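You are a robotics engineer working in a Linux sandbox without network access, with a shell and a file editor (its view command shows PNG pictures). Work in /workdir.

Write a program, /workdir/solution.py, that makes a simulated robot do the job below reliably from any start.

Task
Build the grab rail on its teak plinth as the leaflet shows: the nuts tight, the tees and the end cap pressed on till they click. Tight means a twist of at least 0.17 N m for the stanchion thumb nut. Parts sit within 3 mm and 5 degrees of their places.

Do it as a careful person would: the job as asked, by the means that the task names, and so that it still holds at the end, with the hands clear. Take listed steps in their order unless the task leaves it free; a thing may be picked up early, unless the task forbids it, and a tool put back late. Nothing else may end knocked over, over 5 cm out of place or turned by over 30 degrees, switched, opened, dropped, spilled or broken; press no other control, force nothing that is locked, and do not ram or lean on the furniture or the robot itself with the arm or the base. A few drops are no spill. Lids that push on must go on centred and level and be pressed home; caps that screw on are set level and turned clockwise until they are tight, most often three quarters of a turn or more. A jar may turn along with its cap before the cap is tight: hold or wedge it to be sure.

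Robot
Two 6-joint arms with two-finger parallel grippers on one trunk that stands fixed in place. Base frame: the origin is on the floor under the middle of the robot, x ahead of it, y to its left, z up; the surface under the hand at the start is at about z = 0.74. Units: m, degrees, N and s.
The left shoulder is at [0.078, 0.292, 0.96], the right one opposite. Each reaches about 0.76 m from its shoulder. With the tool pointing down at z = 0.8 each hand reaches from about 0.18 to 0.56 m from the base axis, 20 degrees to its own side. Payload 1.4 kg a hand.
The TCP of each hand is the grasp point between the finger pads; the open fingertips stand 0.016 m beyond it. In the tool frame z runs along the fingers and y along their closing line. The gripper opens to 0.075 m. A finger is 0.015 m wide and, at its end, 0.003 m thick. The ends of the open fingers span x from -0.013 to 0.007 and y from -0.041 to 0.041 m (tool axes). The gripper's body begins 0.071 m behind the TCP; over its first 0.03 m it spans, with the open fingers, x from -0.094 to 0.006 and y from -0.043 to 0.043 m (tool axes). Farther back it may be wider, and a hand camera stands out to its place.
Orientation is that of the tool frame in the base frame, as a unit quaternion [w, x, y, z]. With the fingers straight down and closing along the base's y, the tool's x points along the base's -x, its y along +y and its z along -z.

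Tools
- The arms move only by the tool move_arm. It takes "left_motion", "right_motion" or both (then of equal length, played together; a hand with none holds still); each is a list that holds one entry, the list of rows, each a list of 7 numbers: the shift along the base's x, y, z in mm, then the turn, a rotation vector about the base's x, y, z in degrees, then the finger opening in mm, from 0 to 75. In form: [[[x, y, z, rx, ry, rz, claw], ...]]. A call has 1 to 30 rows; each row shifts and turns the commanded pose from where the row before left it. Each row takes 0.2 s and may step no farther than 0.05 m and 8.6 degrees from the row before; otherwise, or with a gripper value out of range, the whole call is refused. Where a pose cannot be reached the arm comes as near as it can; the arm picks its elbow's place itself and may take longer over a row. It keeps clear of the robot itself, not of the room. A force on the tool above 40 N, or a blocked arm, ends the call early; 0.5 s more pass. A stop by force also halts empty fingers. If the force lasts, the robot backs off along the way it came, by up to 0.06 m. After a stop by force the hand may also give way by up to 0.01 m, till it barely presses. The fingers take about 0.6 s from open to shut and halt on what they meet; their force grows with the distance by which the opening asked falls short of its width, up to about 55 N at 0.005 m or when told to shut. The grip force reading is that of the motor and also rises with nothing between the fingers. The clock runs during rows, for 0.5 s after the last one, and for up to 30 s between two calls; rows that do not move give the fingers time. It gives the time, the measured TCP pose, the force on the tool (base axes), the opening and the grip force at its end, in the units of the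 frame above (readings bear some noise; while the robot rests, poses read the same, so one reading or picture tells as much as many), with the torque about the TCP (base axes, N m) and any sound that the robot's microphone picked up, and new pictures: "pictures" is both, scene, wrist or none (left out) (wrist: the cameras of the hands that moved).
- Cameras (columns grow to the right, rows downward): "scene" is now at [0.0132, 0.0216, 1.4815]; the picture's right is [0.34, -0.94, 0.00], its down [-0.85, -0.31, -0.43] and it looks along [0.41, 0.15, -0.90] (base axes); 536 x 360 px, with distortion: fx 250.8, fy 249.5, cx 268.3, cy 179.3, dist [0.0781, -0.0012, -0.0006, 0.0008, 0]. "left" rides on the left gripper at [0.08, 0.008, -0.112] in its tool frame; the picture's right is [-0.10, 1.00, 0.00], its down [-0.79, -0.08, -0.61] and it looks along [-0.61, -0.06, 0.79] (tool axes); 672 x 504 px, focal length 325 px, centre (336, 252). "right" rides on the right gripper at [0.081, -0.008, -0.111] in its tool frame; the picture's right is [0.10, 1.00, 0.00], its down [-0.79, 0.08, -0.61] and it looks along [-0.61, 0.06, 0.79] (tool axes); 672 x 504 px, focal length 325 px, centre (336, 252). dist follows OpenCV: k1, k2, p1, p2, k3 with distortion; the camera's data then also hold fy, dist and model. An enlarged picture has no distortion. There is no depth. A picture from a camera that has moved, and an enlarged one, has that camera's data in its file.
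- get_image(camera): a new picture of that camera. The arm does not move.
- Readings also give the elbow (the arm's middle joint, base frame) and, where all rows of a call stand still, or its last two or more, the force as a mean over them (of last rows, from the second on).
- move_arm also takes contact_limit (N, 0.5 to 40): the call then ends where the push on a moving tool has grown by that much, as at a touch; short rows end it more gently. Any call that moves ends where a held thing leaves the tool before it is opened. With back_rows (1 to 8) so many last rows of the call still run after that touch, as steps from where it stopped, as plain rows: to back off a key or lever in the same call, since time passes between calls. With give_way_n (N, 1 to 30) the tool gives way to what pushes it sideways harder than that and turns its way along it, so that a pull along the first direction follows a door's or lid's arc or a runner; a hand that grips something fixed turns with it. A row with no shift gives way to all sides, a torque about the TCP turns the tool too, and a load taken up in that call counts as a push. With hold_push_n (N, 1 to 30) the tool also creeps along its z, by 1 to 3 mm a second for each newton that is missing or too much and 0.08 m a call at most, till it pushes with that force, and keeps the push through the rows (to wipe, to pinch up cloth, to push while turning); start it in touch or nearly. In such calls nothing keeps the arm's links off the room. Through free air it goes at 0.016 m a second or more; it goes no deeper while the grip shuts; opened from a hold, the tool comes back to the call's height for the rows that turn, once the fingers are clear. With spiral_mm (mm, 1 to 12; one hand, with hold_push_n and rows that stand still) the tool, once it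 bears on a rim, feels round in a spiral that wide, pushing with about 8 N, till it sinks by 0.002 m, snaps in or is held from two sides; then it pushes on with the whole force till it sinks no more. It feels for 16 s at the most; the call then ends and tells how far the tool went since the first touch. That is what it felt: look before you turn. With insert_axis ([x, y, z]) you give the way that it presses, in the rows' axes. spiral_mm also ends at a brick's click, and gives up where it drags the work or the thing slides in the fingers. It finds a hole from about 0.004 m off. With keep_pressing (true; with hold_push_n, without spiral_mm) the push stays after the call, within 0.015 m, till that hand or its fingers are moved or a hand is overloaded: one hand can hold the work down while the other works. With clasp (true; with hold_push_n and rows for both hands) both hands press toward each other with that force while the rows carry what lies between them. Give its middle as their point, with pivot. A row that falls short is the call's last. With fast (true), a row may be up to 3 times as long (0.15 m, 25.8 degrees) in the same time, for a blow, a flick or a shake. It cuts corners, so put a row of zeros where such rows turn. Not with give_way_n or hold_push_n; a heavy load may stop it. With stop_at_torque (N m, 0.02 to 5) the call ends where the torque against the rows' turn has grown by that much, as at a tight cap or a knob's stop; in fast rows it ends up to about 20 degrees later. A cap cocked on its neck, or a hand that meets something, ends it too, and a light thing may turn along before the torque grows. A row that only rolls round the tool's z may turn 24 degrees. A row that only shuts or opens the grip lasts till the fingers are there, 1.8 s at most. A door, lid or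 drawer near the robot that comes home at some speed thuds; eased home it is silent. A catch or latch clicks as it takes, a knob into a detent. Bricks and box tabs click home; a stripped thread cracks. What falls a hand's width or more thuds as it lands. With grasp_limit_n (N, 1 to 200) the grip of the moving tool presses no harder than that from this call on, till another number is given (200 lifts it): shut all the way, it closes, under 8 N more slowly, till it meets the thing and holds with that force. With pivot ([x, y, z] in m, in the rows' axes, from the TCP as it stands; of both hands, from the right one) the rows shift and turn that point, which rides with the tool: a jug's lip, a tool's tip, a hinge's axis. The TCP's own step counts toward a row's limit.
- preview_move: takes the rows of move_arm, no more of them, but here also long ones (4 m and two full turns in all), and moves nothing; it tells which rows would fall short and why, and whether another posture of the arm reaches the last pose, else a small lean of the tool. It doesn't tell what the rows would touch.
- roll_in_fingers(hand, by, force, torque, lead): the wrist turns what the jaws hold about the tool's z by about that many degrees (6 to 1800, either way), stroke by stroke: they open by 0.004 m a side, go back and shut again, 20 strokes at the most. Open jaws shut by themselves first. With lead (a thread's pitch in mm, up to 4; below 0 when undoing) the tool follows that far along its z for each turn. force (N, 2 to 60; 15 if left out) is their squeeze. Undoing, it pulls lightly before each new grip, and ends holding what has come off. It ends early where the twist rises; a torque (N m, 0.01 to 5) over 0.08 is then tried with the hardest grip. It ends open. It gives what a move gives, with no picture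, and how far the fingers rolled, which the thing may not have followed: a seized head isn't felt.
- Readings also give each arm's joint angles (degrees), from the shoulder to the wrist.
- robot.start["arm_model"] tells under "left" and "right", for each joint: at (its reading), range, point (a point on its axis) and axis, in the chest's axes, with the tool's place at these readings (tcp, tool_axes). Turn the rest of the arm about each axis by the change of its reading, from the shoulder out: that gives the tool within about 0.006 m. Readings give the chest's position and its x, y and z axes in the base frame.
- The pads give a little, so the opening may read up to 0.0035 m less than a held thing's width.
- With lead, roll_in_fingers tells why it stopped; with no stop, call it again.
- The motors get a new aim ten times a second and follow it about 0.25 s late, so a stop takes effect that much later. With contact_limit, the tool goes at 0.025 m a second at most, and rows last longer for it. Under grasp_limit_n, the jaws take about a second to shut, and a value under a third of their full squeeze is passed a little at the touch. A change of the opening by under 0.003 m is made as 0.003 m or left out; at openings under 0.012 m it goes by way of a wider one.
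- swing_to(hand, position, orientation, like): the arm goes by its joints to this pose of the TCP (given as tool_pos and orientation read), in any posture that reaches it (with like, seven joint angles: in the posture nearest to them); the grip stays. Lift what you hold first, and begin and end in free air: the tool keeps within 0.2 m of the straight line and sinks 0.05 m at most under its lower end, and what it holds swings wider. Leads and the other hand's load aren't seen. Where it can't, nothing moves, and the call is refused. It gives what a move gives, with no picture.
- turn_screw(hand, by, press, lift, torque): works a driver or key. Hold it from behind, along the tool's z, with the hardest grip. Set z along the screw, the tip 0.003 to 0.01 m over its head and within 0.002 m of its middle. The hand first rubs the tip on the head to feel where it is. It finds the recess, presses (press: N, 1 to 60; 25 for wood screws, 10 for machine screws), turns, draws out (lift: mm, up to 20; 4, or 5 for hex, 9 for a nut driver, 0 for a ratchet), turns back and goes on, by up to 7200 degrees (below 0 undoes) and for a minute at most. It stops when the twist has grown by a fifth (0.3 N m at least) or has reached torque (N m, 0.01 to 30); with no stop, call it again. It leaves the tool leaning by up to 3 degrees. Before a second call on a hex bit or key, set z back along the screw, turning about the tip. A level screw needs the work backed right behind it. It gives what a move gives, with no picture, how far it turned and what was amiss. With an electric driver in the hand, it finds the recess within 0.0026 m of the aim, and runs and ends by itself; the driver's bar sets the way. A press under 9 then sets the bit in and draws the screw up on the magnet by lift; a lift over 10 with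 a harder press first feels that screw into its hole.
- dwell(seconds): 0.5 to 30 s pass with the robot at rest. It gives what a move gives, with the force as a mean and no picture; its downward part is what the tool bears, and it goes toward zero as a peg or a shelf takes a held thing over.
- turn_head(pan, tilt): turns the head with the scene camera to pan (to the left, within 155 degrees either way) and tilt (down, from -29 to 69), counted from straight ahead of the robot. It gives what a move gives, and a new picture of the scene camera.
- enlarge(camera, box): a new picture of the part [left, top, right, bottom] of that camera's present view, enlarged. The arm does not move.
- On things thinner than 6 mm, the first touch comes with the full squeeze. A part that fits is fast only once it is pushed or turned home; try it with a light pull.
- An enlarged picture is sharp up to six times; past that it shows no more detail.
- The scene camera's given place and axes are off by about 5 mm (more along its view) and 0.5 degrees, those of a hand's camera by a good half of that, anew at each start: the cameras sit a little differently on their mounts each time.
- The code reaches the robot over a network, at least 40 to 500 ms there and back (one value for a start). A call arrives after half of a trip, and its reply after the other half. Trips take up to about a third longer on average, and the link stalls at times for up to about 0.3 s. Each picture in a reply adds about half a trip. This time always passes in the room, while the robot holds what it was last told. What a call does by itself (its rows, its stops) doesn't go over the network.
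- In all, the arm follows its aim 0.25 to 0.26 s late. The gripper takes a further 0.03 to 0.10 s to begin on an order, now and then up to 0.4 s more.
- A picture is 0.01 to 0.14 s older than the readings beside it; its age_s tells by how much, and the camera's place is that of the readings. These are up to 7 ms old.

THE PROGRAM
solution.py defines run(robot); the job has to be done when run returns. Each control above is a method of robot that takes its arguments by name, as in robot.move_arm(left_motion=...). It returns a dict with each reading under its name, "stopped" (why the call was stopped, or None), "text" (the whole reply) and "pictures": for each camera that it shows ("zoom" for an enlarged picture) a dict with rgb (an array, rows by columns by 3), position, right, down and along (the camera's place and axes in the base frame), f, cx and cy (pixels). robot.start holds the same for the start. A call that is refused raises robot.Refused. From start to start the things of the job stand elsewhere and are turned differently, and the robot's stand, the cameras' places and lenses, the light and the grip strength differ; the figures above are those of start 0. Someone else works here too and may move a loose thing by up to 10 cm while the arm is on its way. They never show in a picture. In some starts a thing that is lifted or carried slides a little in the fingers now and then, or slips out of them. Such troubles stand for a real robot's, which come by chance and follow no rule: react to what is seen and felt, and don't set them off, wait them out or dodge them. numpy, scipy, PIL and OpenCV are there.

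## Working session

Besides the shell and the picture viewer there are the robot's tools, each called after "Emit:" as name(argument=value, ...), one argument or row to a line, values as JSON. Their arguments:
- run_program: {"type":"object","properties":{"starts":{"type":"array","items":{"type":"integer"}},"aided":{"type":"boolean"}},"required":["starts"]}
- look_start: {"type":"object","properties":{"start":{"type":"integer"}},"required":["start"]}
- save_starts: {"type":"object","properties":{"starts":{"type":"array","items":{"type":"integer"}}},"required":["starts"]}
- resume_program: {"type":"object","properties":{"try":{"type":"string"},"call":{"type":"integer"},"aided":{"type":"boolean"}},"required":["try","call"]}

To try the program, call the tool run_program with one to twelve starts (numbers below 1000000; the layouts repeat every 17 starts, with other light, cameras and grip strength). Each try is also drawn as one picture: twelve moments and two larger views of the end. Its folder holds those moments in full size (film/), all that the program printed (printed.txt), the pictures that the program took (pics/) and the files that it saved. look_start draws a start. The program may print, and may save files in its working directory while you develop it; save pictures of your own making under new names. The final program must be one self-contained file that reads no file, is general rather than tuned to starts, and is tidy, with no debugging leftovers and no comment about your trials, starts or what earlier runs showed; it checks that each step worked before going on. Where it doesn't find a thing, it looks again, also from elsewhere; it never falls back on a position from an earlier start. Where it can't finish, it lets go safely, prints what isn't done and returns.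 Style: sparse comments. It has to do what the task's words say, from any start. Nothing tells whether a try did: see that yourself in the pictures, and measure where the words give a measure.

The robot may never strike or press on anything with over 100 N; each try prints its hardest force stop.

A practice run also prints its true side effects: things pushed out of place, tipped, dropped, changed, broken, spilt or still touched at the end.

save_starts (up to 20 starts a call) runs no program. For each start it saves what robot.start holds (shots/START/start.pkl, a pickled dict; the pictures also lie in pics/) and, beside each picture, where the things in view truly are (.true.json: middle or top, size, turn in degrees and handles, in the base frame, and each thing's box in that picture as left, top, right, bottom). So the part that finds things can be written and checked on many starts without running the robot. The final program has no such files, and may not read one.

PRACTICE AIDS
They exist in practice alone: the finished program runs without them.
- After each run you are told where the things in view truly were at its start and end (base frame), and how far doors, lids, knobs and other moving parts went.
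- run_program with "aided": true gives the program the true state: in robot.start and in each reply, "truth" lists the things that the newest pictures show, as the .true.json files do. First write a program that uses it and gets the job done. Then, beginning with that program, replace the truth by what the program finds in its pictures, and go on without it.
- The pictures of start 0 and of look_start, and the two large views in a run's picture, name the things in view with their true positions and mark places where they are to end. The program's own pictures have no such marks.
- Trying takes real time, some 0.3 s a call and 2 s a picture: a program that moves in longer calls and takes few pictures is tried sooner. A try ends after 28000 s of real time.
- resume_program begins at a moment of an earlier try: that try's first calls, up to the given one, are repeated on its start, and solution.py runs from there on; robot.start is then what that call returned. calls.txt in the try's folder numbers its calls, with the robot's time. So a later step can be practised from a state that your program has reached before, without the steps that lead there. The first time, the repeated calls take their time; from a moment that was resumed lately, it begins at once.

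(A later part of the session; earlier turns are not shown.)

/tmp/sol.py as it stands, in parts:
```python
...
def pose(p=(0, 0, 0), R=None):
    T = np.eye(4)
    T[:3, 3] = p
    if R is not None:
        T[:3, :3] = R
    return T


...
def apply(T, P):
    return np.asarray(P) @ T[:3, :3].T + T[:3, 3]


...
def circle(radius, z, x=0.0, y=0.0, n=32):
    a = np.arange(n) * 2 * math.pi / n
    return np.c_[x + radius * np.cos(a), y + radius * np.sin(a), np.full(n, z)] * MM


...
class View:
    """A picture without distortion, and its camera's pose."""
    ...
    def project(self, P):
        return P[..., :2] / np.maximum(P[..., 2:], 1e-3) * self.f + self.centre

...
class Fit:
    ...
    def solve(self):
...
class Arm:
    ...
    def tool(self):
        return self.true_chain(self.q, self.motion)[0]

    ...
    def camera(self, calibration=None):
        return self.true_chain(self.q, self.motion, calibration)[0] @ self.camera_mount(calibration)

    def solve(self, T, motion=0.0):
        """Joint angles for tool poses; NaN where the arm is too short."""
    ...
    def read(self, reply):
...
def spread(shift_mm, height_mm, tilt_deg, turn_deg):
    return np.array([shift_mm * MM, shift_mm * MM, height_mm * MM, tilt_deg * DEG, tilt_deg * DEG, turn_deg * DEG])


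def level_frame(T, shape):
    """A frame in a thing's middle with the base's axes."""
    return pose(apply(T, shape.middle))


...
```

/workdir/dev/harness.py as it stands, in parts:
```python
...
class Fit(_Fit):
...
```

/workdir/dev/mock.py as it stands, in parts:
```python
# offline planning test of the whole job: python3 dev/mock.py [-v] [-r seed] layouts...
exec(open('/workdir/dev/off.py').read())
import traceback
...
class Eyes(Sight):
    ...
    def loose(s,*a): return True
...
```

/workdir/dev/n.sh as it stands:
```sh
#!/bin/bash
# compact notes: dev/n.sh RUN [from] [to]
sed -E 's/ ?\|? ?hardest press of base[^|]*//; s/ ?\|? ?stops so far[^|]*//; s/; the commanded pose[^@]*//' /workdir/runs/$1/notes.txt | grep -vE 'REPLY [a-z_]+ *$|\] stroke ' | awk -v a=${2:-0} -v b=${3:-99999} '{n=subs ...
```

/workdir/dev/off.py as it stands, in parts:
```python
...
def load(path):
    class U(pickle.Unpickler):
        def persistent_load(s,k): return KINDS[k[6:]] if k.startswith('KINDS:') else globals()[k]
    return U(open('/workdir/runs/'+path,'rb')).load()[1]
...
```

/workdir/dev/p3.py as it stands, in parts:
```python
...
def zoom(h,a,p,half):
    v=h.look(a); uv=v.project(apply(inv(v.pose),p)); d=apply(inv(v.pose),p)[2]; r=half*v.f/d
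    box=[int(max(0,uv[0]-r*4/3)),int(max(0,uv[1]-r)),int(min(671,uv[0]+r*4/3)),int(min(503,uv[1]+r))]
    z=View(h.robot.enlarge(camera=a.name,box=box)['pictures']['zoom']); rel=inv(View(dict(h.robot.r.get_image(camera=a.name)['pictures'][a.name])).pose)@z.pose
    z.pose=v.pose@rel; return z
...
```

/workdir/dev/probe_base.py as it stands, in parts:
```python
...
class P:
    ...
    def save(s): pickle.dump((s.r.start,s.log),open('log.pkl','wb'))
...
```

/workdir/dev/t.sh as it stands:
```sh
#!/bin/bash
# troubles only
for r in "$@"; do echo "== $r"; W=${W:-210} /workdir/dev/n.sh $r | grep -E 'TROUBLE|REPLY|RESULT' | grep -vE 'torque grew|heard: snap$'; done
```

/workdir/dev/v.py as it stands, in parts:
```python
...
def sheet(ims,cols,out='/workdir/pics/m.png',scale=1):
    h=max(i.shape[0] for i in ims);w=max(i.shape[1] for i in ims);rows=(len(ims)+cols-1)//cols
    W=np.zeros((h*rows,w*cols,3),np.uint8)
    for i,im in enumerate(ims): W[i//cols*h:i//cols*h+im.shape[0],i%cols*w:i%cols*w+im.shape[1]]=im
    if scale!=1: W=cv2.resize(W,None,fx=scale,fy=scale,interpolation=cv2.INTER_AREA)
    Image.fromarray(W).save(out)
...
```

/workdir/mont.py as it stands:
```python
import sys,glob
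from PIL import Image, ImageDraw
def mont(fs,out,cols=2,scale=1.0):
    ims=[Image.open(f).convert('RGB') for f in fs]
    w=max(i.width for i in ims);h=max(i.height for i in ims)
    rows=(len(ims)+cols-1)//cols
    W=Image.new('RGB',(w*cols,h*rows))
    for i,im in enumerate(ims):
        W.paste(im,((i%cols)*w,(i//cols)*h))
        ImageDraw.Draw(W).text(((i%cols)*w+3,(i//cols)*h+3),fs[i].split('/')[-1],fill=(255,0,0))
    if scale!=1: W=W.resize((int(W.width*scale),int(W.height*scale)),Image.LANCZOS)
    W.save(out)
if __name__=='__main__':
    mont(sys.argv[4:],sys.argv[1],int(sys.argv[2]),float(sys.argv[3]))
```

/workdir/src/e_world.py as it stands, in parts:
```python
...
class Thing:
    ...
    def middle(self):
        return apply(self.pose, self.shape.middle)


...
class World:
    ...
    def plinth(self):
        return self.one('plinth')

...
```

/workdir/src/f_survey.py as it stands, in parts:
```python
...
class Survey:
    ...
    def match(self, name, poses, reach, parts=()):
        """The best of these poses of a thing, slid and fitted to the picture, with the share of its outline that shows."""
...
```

View /workdir/pics/m.png

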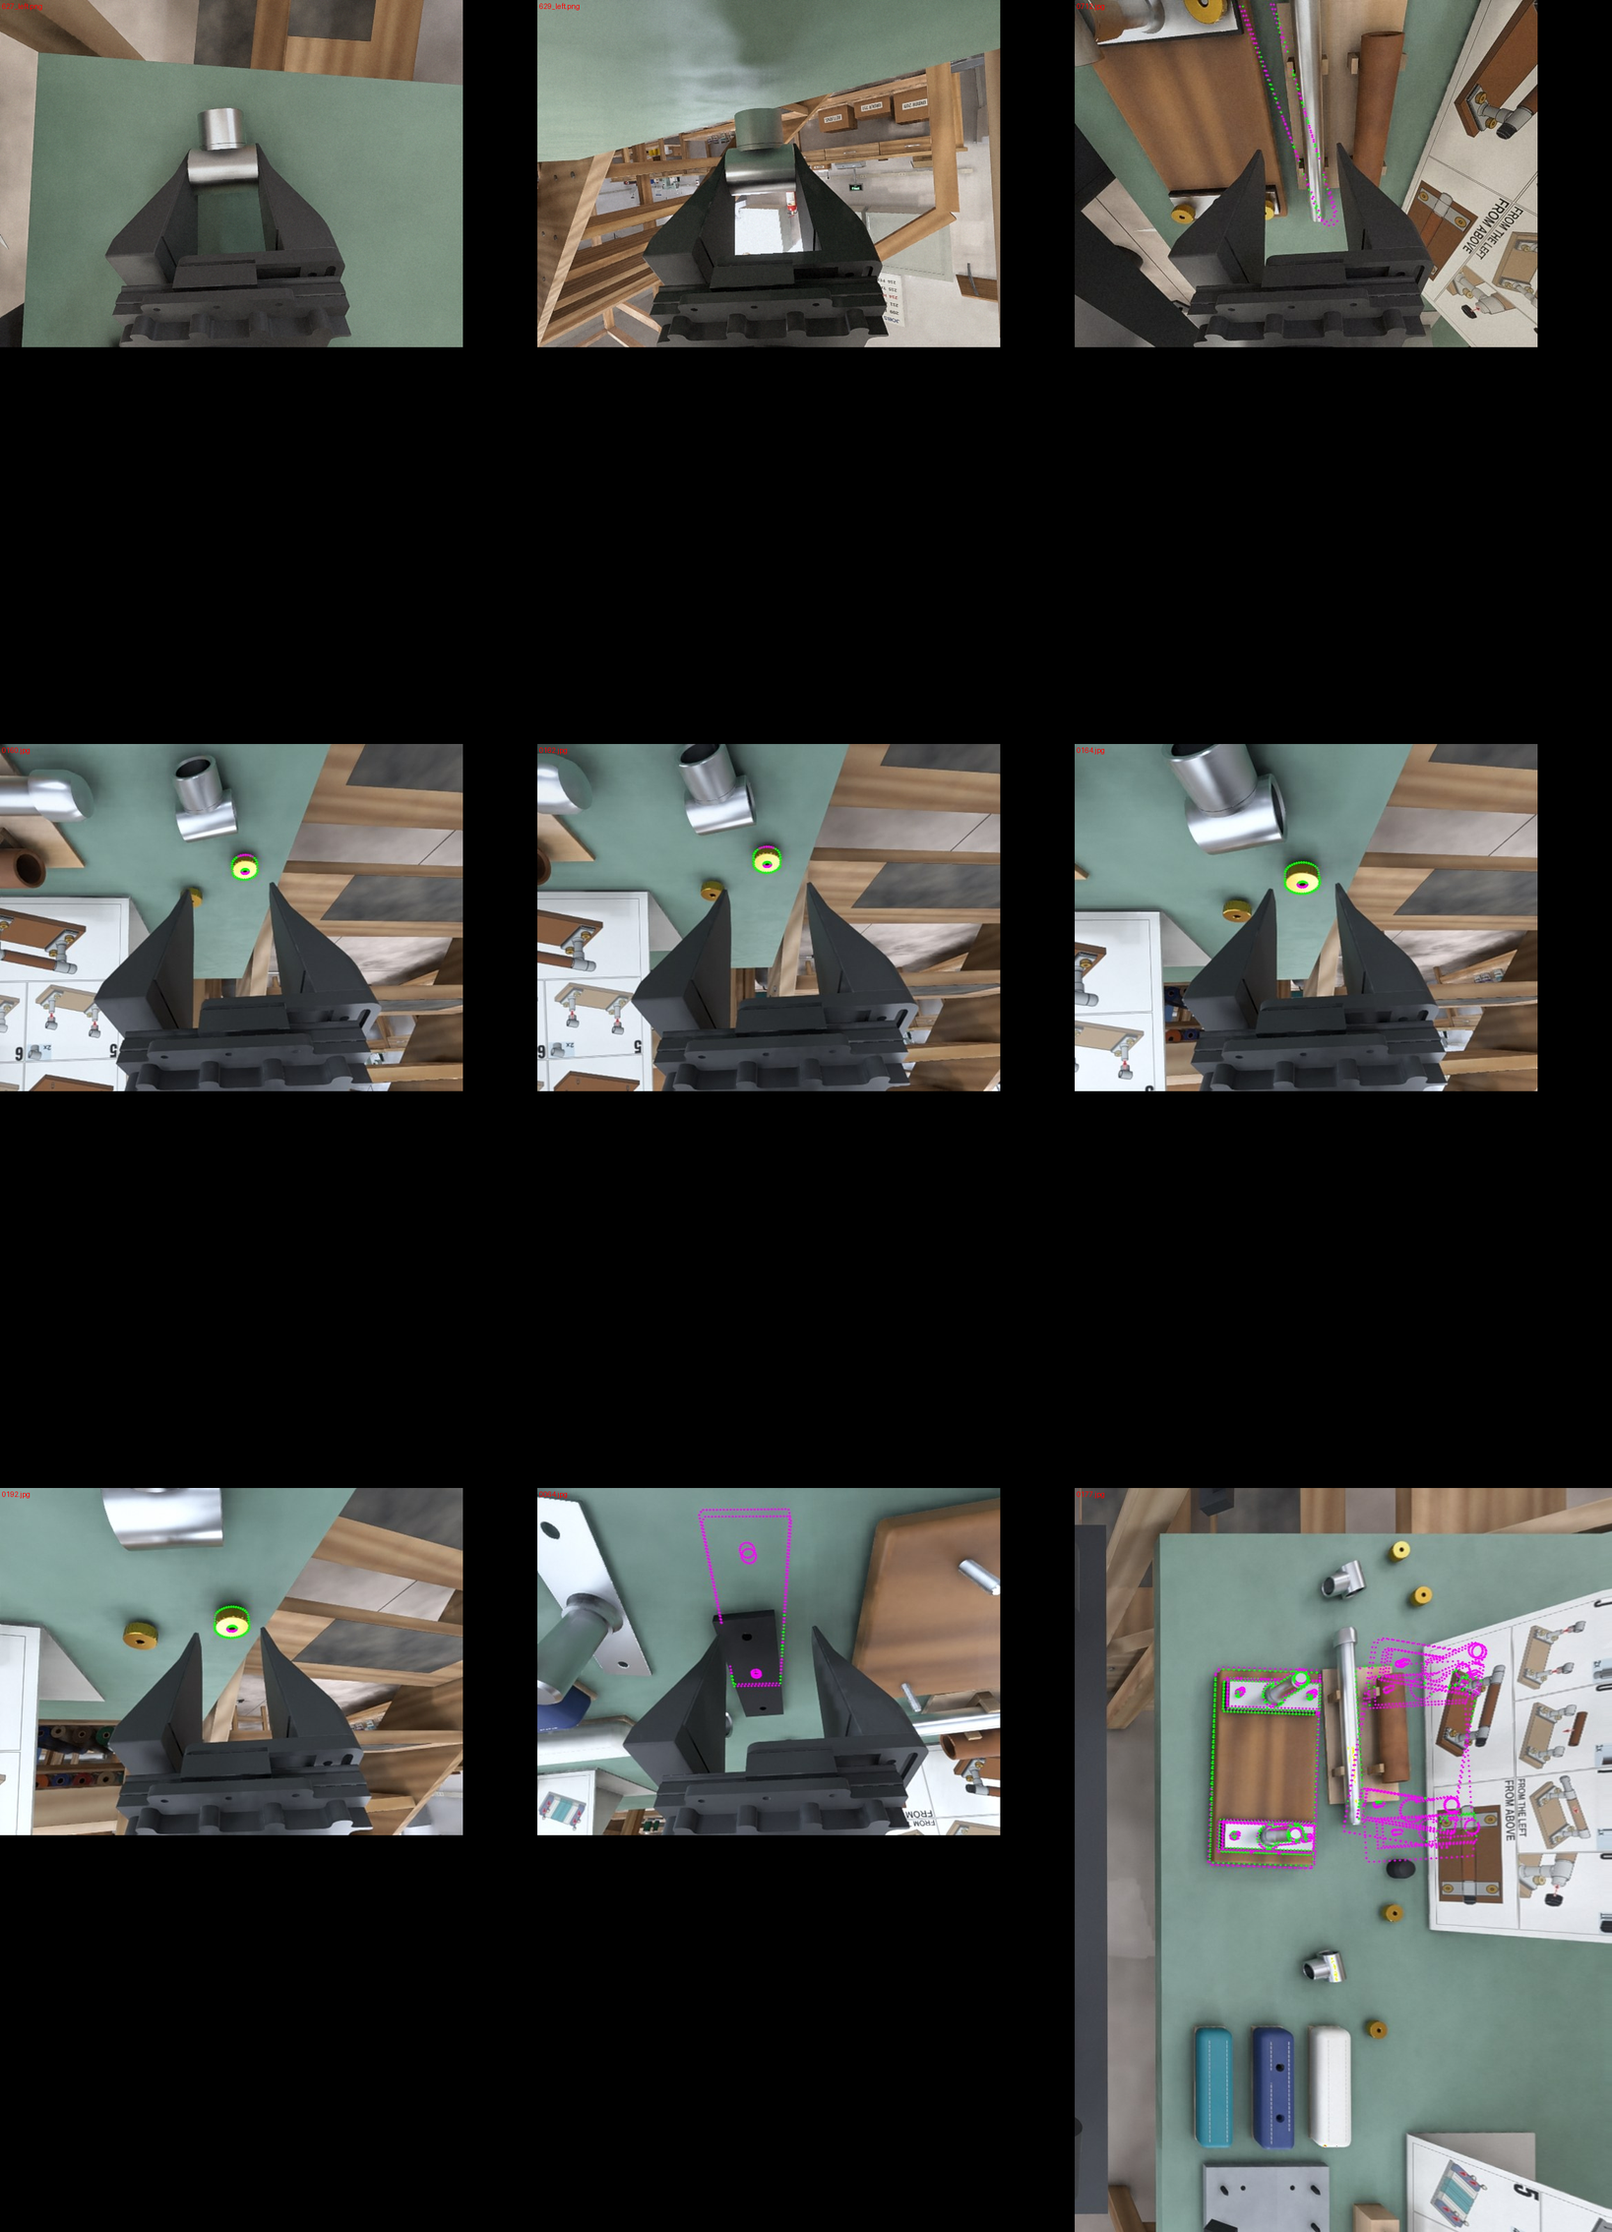

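```bash
cd /workdir
cat >> dev/off.py <<'E'
def replay(h,run,pic):
    """Puts the arm where a saved picture was taken; gives its view."""
    j=json.load(open(f'/workdir/runs/{run}/pics/{pic}.json')); j['rgb']=np.array(Image.open(f'/workdir/runs/{run}/pics/{pic}.png').convert('RGB')); v=View(j)
    a=h.left if 'left' in pic else h.right; c=a.calibration; a.calibration=c*0; a.q=a.solve(v.pose@inv(a.mount)); a.calibration=c; a.motion=np.zeros(6); v.pose=a.camera(); return a,v
E
cat > /tmp/a.py <<'E'
exec(open('/workdir/dev/off.py').read())
h=load('049_start5/ck_6.pkl'); w=h.world; print(h.left.calibration[:15]/DEG,h.left.calibration[15:18]/MM, 'plinth est',w.plinth.middle/MM)
print('sd',np.sqrt(np.diag(h.sight.calibrator.covariance))[:15]/DEG)
for pics,truth in ((('185','188','190'),(600,457)),(('215','217','220'),(617,464))):
  nut=max(w.all('nut'),key=lambda t:t.middle[1])
  for p in pics:
    a,v=replay(h,'049_start5',p+'_left'); a.width=40
    h.sight.loose(v,nut,22*MM,20); T=nut.pose; fr=level_frame(T,NUT)
    o=[]
    for sh in (NUT,NUT.plain):
        f=Fit(v,fr,[(sh,inv(fr)@T)],spread(20,20,.4,1e-3),(2,1.2,.8,.8)); o+=[f.pose[:3,3]/MM,round(f.share,2),np.sqrt(f.covariance[2,2])/MM]
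    print(p,np.round(a.q/DEG),nut.middle/MM,'free',*o,'truth',truth)
E
python3 /tmp/a.py; python3 - <<'E'
import re
for r in ('049_start8','049_start5'):
    L=open(f'/workdir/runs/{r}/all.txt').read().split('\n'); d={}
    for l in L:
        m=re.match(r'\[(\d+) \d+s\]\s+fit (\w+) share ([\d.]+) n (\d+)',l)
        if m: d.setdefault((int(m[1]),m[2]),[]).append(float(m[3]))
    print(r,' '.join(f'{c}:{n[:3]} {v[0]:.2f}>{max(v):.2f}({len(v)})' for (c,n),v in d.items() if n not in('plinth',) and len(v)>4 and len([1 for k in d if k[0]==c])<4))
E
```

```text
[-0.7  -1.19  0.24 -4.02 -1.14 -1.23  0.06  0.1   0.1   0.09 -0.01  0.07  0.1   0.06  0.31] [0.97 0.86 2.56] plinth est [427.17 145.82 766.46]
sd [0.34 0.59 0.51 0.28 0.19 0.36 0.04 0.08 0.08 0.08 0.04 0.04 0.04 0.06 0.22]
185 [-15.  55.  58.  50.  89.  -5.] [606.75 460.88 747.35] free [600.88 459.73 753.04] 0.7 2.08141970430517 [604.41 460.36 749.26] 0.65 2.1649496579816594 truth (600, 457)
188 [-16.  53.  63.  43.  88.  -6.] [605.63 460.72 747.9 ] free [600.81 460.29 752.17] 0.71 1.8007800758109527 [603.23 460.4  749.68] 0.7 1.8263175071505553 truth (600, 457)
190 [-16.  63.  55.  41.  88.  -5.] [603.81 459.11 747.79] free [602.53 459.2  748.98] 0.66 0.9284090774473988 [603.99 459.13 747.66] 0.76 0.9442842996822617 truth (600, 457)
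215 [-16.  53.  62.  43.  88.  -5.] [624.53 470.88 748.04] free [618.95 469.86 752.92] 0.68 2.0760509601654267 [622.81 470.58 749.2 ] 0.69 2.1643376468414917 truth (617, 464)
217 [-16.  58.  53.  48.  93.   5.] [625.89 468.29 748.43] free [622.35 467.15 751.86] 0.69 1.8986302648392135 [624.5  467.84 749.32] 0.76 1.9856404967099066 truth (617, 464)
220 [-16.  70.  40.  48.  93.   4.] [623.46 471.15 747.83] free [623.81 471.1  747.98] 0.71 0.9212811794991117 [624.77 471.59 746.9 ] 0.79 0.9315389013768093 truth (617, 464)
049_start8 141:nut 0.78>0.82(10) 210:nut 0.75>0.77(10) 212:nut 0.68>0.73(10) 303:nut 0.77>0.79(10) 370:nut 0.84>0.89(10) 374:nut 0.81>0.81(10) 445:tee 0.61>0.66(28) 448:tee 0.39>0.67(7) 484:tee 0.52>0.77(28) 524:tee 0.52>0.77(28) 574:tee 0.63>0.73(28) 589:tee 0.63>0.73(28) 613:tee 0.54>0.73(28) 631:tee 0.47>0.73(28) 689:tee 0.72>0.73(28) 736:tub 0.90>0.93(20) 739:tub 0.70>0.79(20) 741:tub 0.65>0.65(9) 743:tub 0.61>0.61(9) 745:tub 0.59>0.66(9) 747:tub 0.56>0.68(9) 775:gri 0.79>0.84(28) 789:tub 0.47>0.52(15) 828:tub 0.66>0.67(15) 862:cap 0.80>0.80(10) 864:cap 0.73>0.73(10)
049_start5 46:pad 0.79>0.82(28)
```

```bash
cd /workdir && cat > solution.py <<'E'
from PIL import Image
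def run(robot):
    def shot(n):
        r=robot.enlarge(camera='left',box=[236,150,436,300]); Image.fromarray(r['pictures']['zoom']['rgb']).save(n+'.png')
        print(n,r.get('left_tool_pos'),r.get('left_width'),[(t['centre'],t.get('tilt')) for t in r.get('truth',[]) if 'nut' in t['name']])
    shot('a')
    for k,w in enumerate((30,25,0)):
        r=robot.move_arm(left_motion=[[[0,0,0,0,0,0,w]]]); print(r['left_tool_pos'],r['left_width'],r['left_ft_force']); shot('bcd'[k])
E
```

```text
(no output)
```

Emit:
resume_program(
  try="049_start5",
  call=165,
  aided=true,
)

```text
start 5: the program ran to its end; ended at 255 s after 7 calls; force stops 0; side effects: none; picture: runs/051_start5/film.png
truly, at the start (base frame, m): teak plinth middle [0.416, 0.147, 0.763], turned -92.0 degrees; stanchion pad middle [0.372, 0.343, 0.744], turned -85.0 degrees; rail stanchion middle [0.418, 0.409, 0.773], turned -92.0 degrees; stanchion pad middle [0.394, -0.058, 0.744], turned -96.0 degrees; rail stanchion middle [0.362, -0.162, 0.773], turned -108.0 degrees; leather grip middle [0.595, 0.199, 0.769], turned -177.0 degrees; grab rail tube middle [0.536, 0.205, 0.764], turned -177.0 degrees; tee fitting middle [0.535, 0.419, 0.755], turned 106.0 degrees; tee fitting middle [0.504, -0.145, 0.755], turned 104.0 degrees; stanchion thumb nut middle [0.6, 0.457, 0.747], turned -71.0 degrees; stanchion thumb nut middle [0.584, -0.238, 0.747], turned 161.0 degrees; stanchion thumb nut middle [0.609, -0.067, 0.747], turned 150.0 degrees; rail end cap middle [0.621, -0.001, 0.753], turned -137.0 degrees; teal vinyl pleat middle [0.34, -0.318, 0.756], turned 0.0 degrees; blue vinyl bolster middle [0.425, -0.318, 0.759], turned 0.0 degrees; white vinyl pleat middle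 [0.51, -0.318, 0.756], turned 0.0 degrees
truly, at the end (base frame, m): teak plinth middle [0.416, 0.147, 0.763], turned -92.0 degrees; stanchion pad middle [0.419, 0.246, 0.767], turned -92.0 degrees; rail stanchion middle [0.421, 0.246, 0.804], turned -92.0 degrees; stanchion pad middle [0.413, 0.048, 0.767], turned -92.0 degrees; rail stanchion middle [0.414, 0.046, 0.804], turned -92.0 degrees; leather grip middle [0.595, 0.199, 0.769], turned -177.0 degrees; grab rail tube middle [0.536, 0.205, 0.764], turned -177.0 degrees; tee fitting middle [0.535, 0.419, 0.755], turned 106.0 degrees; tee fitting middle [0.504, -0.145, 0.755], turned 104.0 degrees; stanchion thumb nut middle [0.653, 0.401, 0.747], turned 117.0 degrees; stanchion thumb nut middle [0.612, 0.461, 0.747], turned -44.0 degrees; stanchion thumb nut middle [0.584, -0.238, 0.747], turned 161.0 degrees; stanchion thumb nut middle [0.609, -0.067, 0.747], turned 150.0 degrees; rail end cap middle [0.621, -0.001, 0.753], turned -137.0 degrees; tube rest middle [0.566, 0.198, 0.755], turned -87.0 degrees; grab rail leaflet middle [0.761, 0.12, 0.873], turned -89.0 degrees
a None None [([0.653, 0.401, 0.747], 0), ([0.6, 0.457, 0.747], 0), ([0.584, -0.238, 0.747], 0), ([0.609, -0.067, 0.747], 0)]
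[0.5948, 0.4519, 0.7612] 0.0305 [-3.7, -0.9, 1.8]
b None None [([0.653, 0.401, 0.747], 0), ([0.6, 0.457, 0.747], 0), ([0.584, -0.238, 0.747], 0), ([0.609, -0.067, 0.747], 0)]
[0.5948, 0.4517, 0.7612] 0.0254 [-2.8, -0.1, 0.3]
c None None [([0.653, 0.401, 0.747], 0), ([0.6, 0.457, 0.747], 0), ([0.584, -0.238, 0.747], 0), ([0.609, -0.067, 0.747], 0)]
[0.5943, 0.452, 0.7619] 0.0 [-1.9, -0.4, 1.3]
d None None [([0.653, 0.401, 0.747], 0), ([0.612, 0.461, 0.747], 0), ([0.584, -0.238, 0.747], 0), ([0.609, -0.067, 0.747], 0)]
```

```bash
cd /workdir/runs/051_start5; python3 ../../mont.py ../../pics/m.png 3 0.7 a.png c.png d.png
```

```text
(no output)
```

View /workdir/pics/m.png

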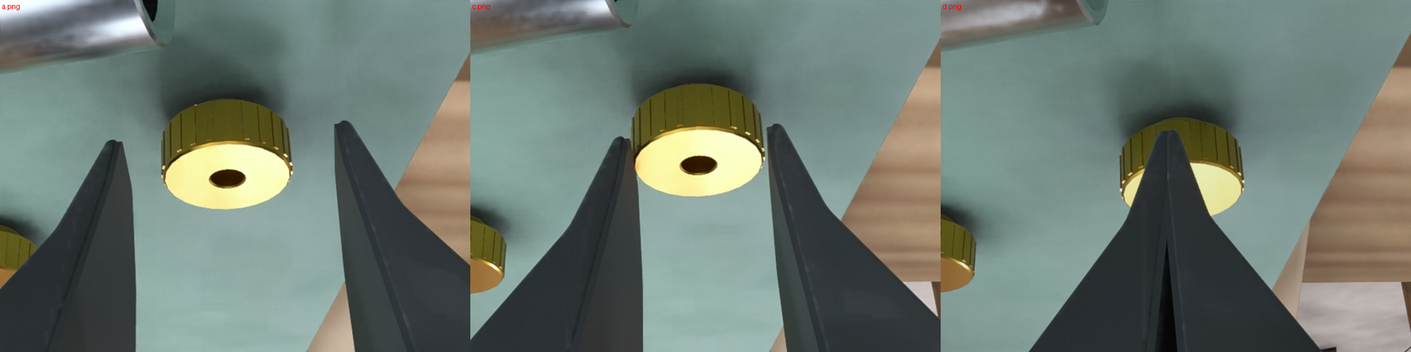

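```bash
cd /workdir; ls runs/051_start5/pics | tr '\n' ' '; cat > /tmp/a.py <<'E'
exec(open('/workdir/dev/off.py').read())
h=load('049_start5/ck_6.pkl'); w=h.world
nut=max(w.all('nut'),key=lambda t:t.middle[1]); ims=[]
for p in ('185','188','190'):
    a,v=replay(h,'049_start5',p+'_left'); a.width=40; h.sight.loose(v,nut,22*MM,20)
print('q190',a.q/DEG,'nut',nut.middle/MM,'tool',a.tool()[:3,3]/MM)
for f,wd in zip(sorted(glob.glob('/workdir/runs/051_start5/pics/*zoom.json'))[::2],(39.4,25.4)):
    j=json.load(open(f)); j['rgb']=np.array(Image.open(f[:-4]+'png').convert('RGB')); v=View(j); im=j['rgb'].copy()
    j0=json.load(open('/workdir/runs/049_start5/pics/190_left.json'))
    c=a.calibration; a.calibration=c*0; a.q=a.solve(v.pose@inv(a.mount)); a.calibration=c; v.pose=a.camera()
    print(a.q/DEG,'tool',a.tool()[:3,3]/MM,'tips',apply(a.tool(),FINGERTIPS)/MM,v.f,v.centre)
    pr=lambda P:v.project(apply(inv(v.pose),P))
    for s in SIDES:
        for P in apply(a.tool(),box((7,),(s*wd/2,),(16.5,10,0,-10))): cv2.circle(im,tuple(map(int,pr(P))),3,(255,0,0),-1)
    for P in apply(nut.pose,circle(11.4,14)): cv2.circle(im,tuple(map(int,pr(P))),2,(0,0,255),-1)
    T=nut.pose; fr=level_frame(T,NUT); f=Fit(v,fr,[(NUT.plain,inv(fr)@T)],spread(20,20,.4,1e-3),(5,3,2,1.2,.8,.5)); print('free',f.pose[:3,3]/MM,f.share)
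    ims.append(im)
sheet(ims,2,scale=.8)
E
python3 /tmp/a.py
```

```text
193_zoom.json 193_zoom.png 195_zoom.json 195_zoom.png 197_zoom.json 197_zoom.png 199_zoom.json 199_zoom.png q190 [-16.15  62.63  55.49  40.54  88.36  -5.11] nut [603.81 459.11 747.79] tool [592.02 458.07 780.12]
[-15.87  65.71  53.84  38.55  88.61  -4.75] tool [599.13 457.7  761.66] tips [[610.48 459.73 748.85]
 [599.78 457.83 743.75]] 1092.6 [336.  342.7]
free [604.85 459.01 746.23] 0.9195979899497487
[-15.85  65.68  53.97  37.54  88.61  -4.76] tool [602.54 458.6  762.36] tips [[614.09 460.68 749.72]
 [603.47 458.81 744.46]] 1092.6 [336.  342.7]
free [604.91 459.84 746.22] 0.9359605911330049
```

View /workdir/pics/m.png

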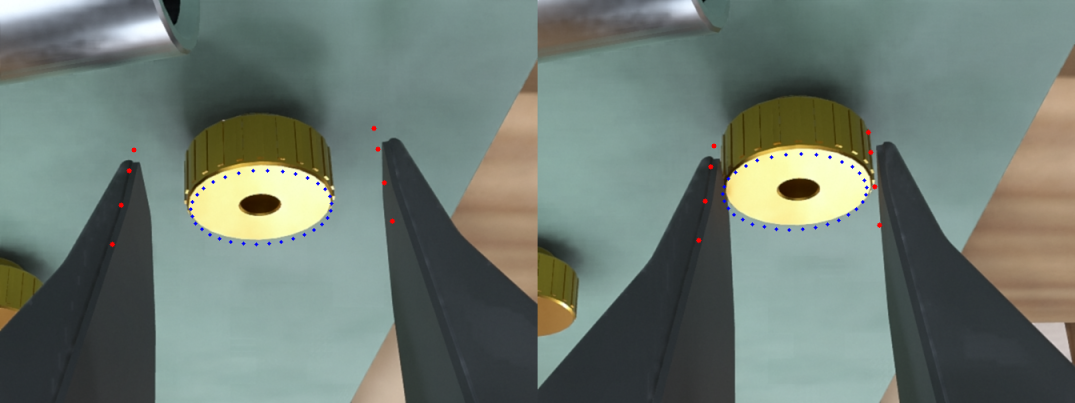

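```bash
cd /workdir && ls && wc -l src/*.py && ls dev && cat src/a_math.py src/b_shapes.py
```

```text
bak
dev
mont.py
pics
runs
shots
solution.py
src
start0
worlds
    85 src/a_math.py
   120 src/b_shapes.py
   206 src/c_vision.py
   239 src/d_arm.py
   200 src/e_world.py
   224 src/f_sight.py
   231 src/f_survey.py
   267 src/g_hands.py
   218 src/h_work.py
   177 src/j_job.py
   280 src/k_rail.py
    49 src/m_run.py
  2296 total
an2.py
bl.py
build.py
cal.pkl
cal1.py
cal2.py
cal3.py
fing.py
full.py
geo1.py
geo2.py
harness.py
kin0.py
lay.py
mock.py
n.sh
off.py
p1.py
p2.py
p3.py
p4.py
p5.py
p6.py
p_survey.py
probe_base.py
rest.py
stair.py
sv.py
t.sh
t_arm.py
t_arm2.py
t_ik.py
t_survey.py
util.py
v.py
win.py
win2.py
zo.py
zo2.py
import functools
import itertools
import math

import cv2
import numpy as np
from scipy.spatial import ConvexHull
from scipy.spatial.transform import Rotation

MM = 1e-3
DEG = math.pi / 180
UNITS = np.repeat([MM, DEG], 3)
TABLE = 0.74
EX, EY, EZ = np.eye(3)


class Failed(Exception):
    """A step did not work."""


class Missing(Failed):
    """A thing is not where it was thought to be."""


class Stopped(Failed):
    """The robot ended a move early."""


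# ---------------------------------------------------------------- poses

def rot(v):
    return cv2.Rodrigues(np.asarray(v, float))[0]


def rotvec(R):
    return Rotation.from_matrix(R).as_rotvec()


def pose(p=(0, 0, 0), R=None):
    T = np.eye(4)
    T[:3, 3] = p
    if R is not None:
        T[:3, :3] = R
    return T


def turn(axis, degrees):
    return pose(R=rot(np.asarray(axis) * degrees * DEG))


def shift(x=0.0, y=0.0, z=0.0):
    return pose((x, y, z))


def twist(x):
    return pose(x[:3], rot(x[3:6]))


def inv(T):
    return pose(-T[:3, :3].T @ T[:3, 3], T[:3, :3].T)


def apply(T, P):
    return np.asarray(P) @ T[:3, :3].T + T[:3, 3]


def gap(A, B):
    """Shift and rotation vector, in base axes, that take pose A to pose B."""
    return np.r_[B[:3, 3] - A[:3, 3], rotvec(B[:3, :3] @ A[:3, :3].T)]


def moved(T, d):
    return pose(T[:3, 3] + d[:3], rot(d[3:]) @ T[:3, :3])


def heading(v):
    return math.degrees(math.atan2(v[1], v[0]))


def wrap(degrees, period=360):
    return (degrees + period / 2) % period - period / 2


def norm(v):
    return float(np.linalg.norm(v))


# ---------------------------------------------------------------- shapes (sizes in mm)

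class Solid:
    """A convex body; look names the look of its outline, or is None if it only hides things."""

    def __init__(self, points, look=None):
        hull = ConvexHull(points)
        self.points, self.look = hull.points[hull.vertices], look
        self.planes = np.unique(hull.equations.round(5), axis=0)
        self.faces = hull.points[hull.simplices]

    def hides(self, eye, P, margin):
        a = self.planes[:, :3] @ eye + self.planes[:, 3] - margin
        b = (P - eye) @ self.planes[:, :3].T
        t = -a / np.where(np.abs(b) < 1e-12, 1e-12, b)
        return np.maximum(np.where(b < 0, t, 0).max(1), 0) < np.minimum(np.where(b >= 0, t, 1).min(1), 1)

    def distance(self, P):
        return (P @ self.planes[:, :3].T + self.planes[:, 3]).max(-1)

    def skin(self, spacing):
        points = [self.points]
        for face in self.faces:
            n = math.ceil(np.linalg.norm(face - np.roll(face, 1, 0), axis=1).max() / (0.6 * spacing))
            points.append(np.array([(i, j, n - i - j) for i in range(n + 1) for j in range(n + 1 - i)]) @ face / n)
        points = np.vstack(points)
        return points[np.unique(np.round(points / spacing), axis=0, return_index=True)[1]]


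class Shape:
    """Convex solids, and rims: circles that show as edges from the side their normal points to."""

    def __init__(self, solids, rims=(), spacing=6 * MM):
        self.solids, self.rims, self.spacing = list(solids), list(rims), spacing
        self.points = np.vstack([solid.points for solid in self.solids])
        self.low, self.high = self.points.min(0), self.points.max(0)
        self.middle, self.radius = (self.low + self.high) / 2, norm(self.high - self.low) / 2

    def skin(self):
        return np.vstack([solid.skin(self.spacing) for solid in self.solids])

    def plain(self):
        """The same shape, taking any edge for its outline: glare can wash a colour out."""
        return Shape([Solid(solid.points, solid.look and 'any') for solid in self.solids], self.rims)


def circle(radius, z, x=0.0, y=0.0, n=32):
    a = np.arange(n) * 2 * math.pi / n
    return np.c_[x + radius * np.cos(a), y + radius * np.sin(a), np.full(n, z)] * MM


def lathe(profile, x=0.0, y=0.0, n=32):
    return np.vstack([circle(radius, z, x, y, n) for radius, z in profile])


def along_y(points):
    return points[:, [1, 2, 0]]


def box(x, y, z):
    return np.array(list(itertools.product(x, y, z))) * MM


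def rounded_box(x, y, z, radius):
    ball = np.array([v for v in itertools.product((-2, -1, 0, 1, 2), repeat=3) if max(map(abs, v)) == 2], float)
    ball *= radius * MM / np.linalg.norm(ball, axis=1)[:, None]
    inner = box(*[(a + radius, b - radius) for a, b in (x, y, z)])
    return (inner[:, None] + ball).reshape(-1, 3)


def finger(side):
    """Slices of a finger: tool z, back edge, thickness."""
    slices = [(16.5, -5, 3), (0, -22, 7), (-22, -43, 13), (-38, -62, 19), (-52, -95, 24), (-68, -95, 24)]
    return Shape([Solid(np.vstack([box((back, 7), (0, side * thick), (z,)) for z, back, thick in pair]))
                  for pair in (slices[:3], slices[2:4], slices[3:])], spacing=5 * MM)


SIDES = (1, -1)
FINGERS = [finger(side) for side in SIDES]
FINGERTIPS = box((-5, 7), (0,), (16.5,))
PALM = Shape([Solid(box((-95, 7), (-43, 43), (-90, -60))), Solid(box((-90, -68), (-16, 16), (-107, -88))),
              Solid(lathe([(30, -150), (30, -88)], -43, 0, 12))], spacing=12 * MM)
LENS = Shape([Solid(box((-12, 12), (-12, 12), (-16, 10))), Solid(box((-4, 4), (-4, 4), (-8, 0)) + np.repeat(
    [[0, 0, 0], [0.009, 0.075, 0.055]], 4, axis=0))], spacing=8 * MM)
BALL = Shape([Solid(rounded_box((-55, 55), (-55, 55), (-55, 55), 55))])

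PLINTH_TOP, STUD_TOP, PAD_TOP, PLATE_TOP, POST_TOP, RAIL_HEIGHT = 23, 46, 31, 34.5, 97, 112.2
PLINTH = Shape([Solid(rounded_box((-72, 72), (-140, 140), (5, PLINTH_TOP), 3.4), 'warm')]
               + [Solid(lathe([(3.1, PLINTH_TOP), (3.1, 44.6), (1.8, STUD_TOP)], 50 * a, 100 * b, 12), 'stud')
                  for a in SIDES for b in SIDES])
PAD = Shape([Solid(box((-66, 66), (-21, 21), (0, 8)), 'dark')], [(circle(3.75, 8, 50 * a), EZ, 'any') for a in SIDES])
STANCHION = Shape([Solid(box((-64, 64), (-19, 19), (0, 3.5)), 'any'), Solid(lathe([(11, 8.5), (11, 64), (9, 66)]), 'any'),
                   Solid(lathe([(16, 3.5), (12, 8.5)]))],
                  [(circle(3.75, 3.5, 50 * a), EZ, 'any') for a in SIDES] + [(circle(9, 66), EZ, 'any'), (circle(16, 3.5), EZ, 'any')])
NUT = Shape([Solid(lathe([(11.4, 4), (12.1, 4.7), (12.1, 13.3), (11.4, 14)]), 'gold'), Solid(lathe([(7, 0), (7, 4)]))],
            [(circle(3.2, 14), EZ, 'any')])
TEE = Shape([Solid(along_y(lathe([(15, -20), (15, 20)])), 'any'), Solid(lathe([(14.8, -35), (14.8, -14)]), 'any')],
            [(along_y(circle(12, 18.5 * a)), a * EY, 'any') for a in SIDES] + [(along_y(circle(15, 20 * a)), a * EY, 'any') for a in SIDES]
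            + [(circle(11.5, -33.5), -EZ, 'any'), (circle(14.8, -35), -EZ, 'any')])
CAP = Shape([Solid(lathe([(14.5, 0), (14.5, 15.4), (12.1, 21.3), (5, 25.5)]), 'dark')])
GRIP = Shape([Solid(along_y(lathe([(16, -76), (16, 76)])), 'any')], [(along_y(circle(12.5, 74.5 * a)), a * EY, 'any') for a in SIDES])
# The tube's flanks mirror the table, so that it may look thinner than it is.
TUBE_LOOKS = [Shape([Solid(along_y(lathe(part)), 'any') for part in (
    [(8.4, -260), (r, -256.5), (r, -190)], [(r, -190), (r, -100)], [(r, -100), (r, 0)], [(14.5, 0), (14.5, 15), (12.1, 20.8), (5, 25)])],
    [(along_y(circle(14.5, 0)), -EY, 'any')]) for r in (11, 10, 9)]
TUBE = TUBE_LOOKS[0]
REST = Shape([Solid(box((-52, 52), (-100, 100), (0, 6)), 'any')]
             + [Solid(box((x - half, x + half), (55 * a - 6, 55 * a + 6), (6, top)))
                for a in SIDES for x, half, top in ((-29, 20, 26), (29, 25, 31))])
LEAFLET = Shape([Solid(np.vstack([box((-96, 96), (-210, 210), (0,)), box((0,), (-210, 210), (265,))]), 'any')])

ROBOT_PLATE = Shape([Solid(box((-70, 155.5), (-408, 408), (870, 893)), 'any')])
ROBOT_MAST = Shape([Solid(box((-100, 20), (-45, 45), (893, 1550)))])
# The stair's handrail and its post, from the table's near left corner.
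STAIR = Shape([Solid(box((-25, 35), (25, 85), (-740, 340))),
               Solid(np.vstack([box((x,), (25, 85), (285 + 0.77 * x, 375 + 0.77 * x)) for x in (-25, 800)]))])
```

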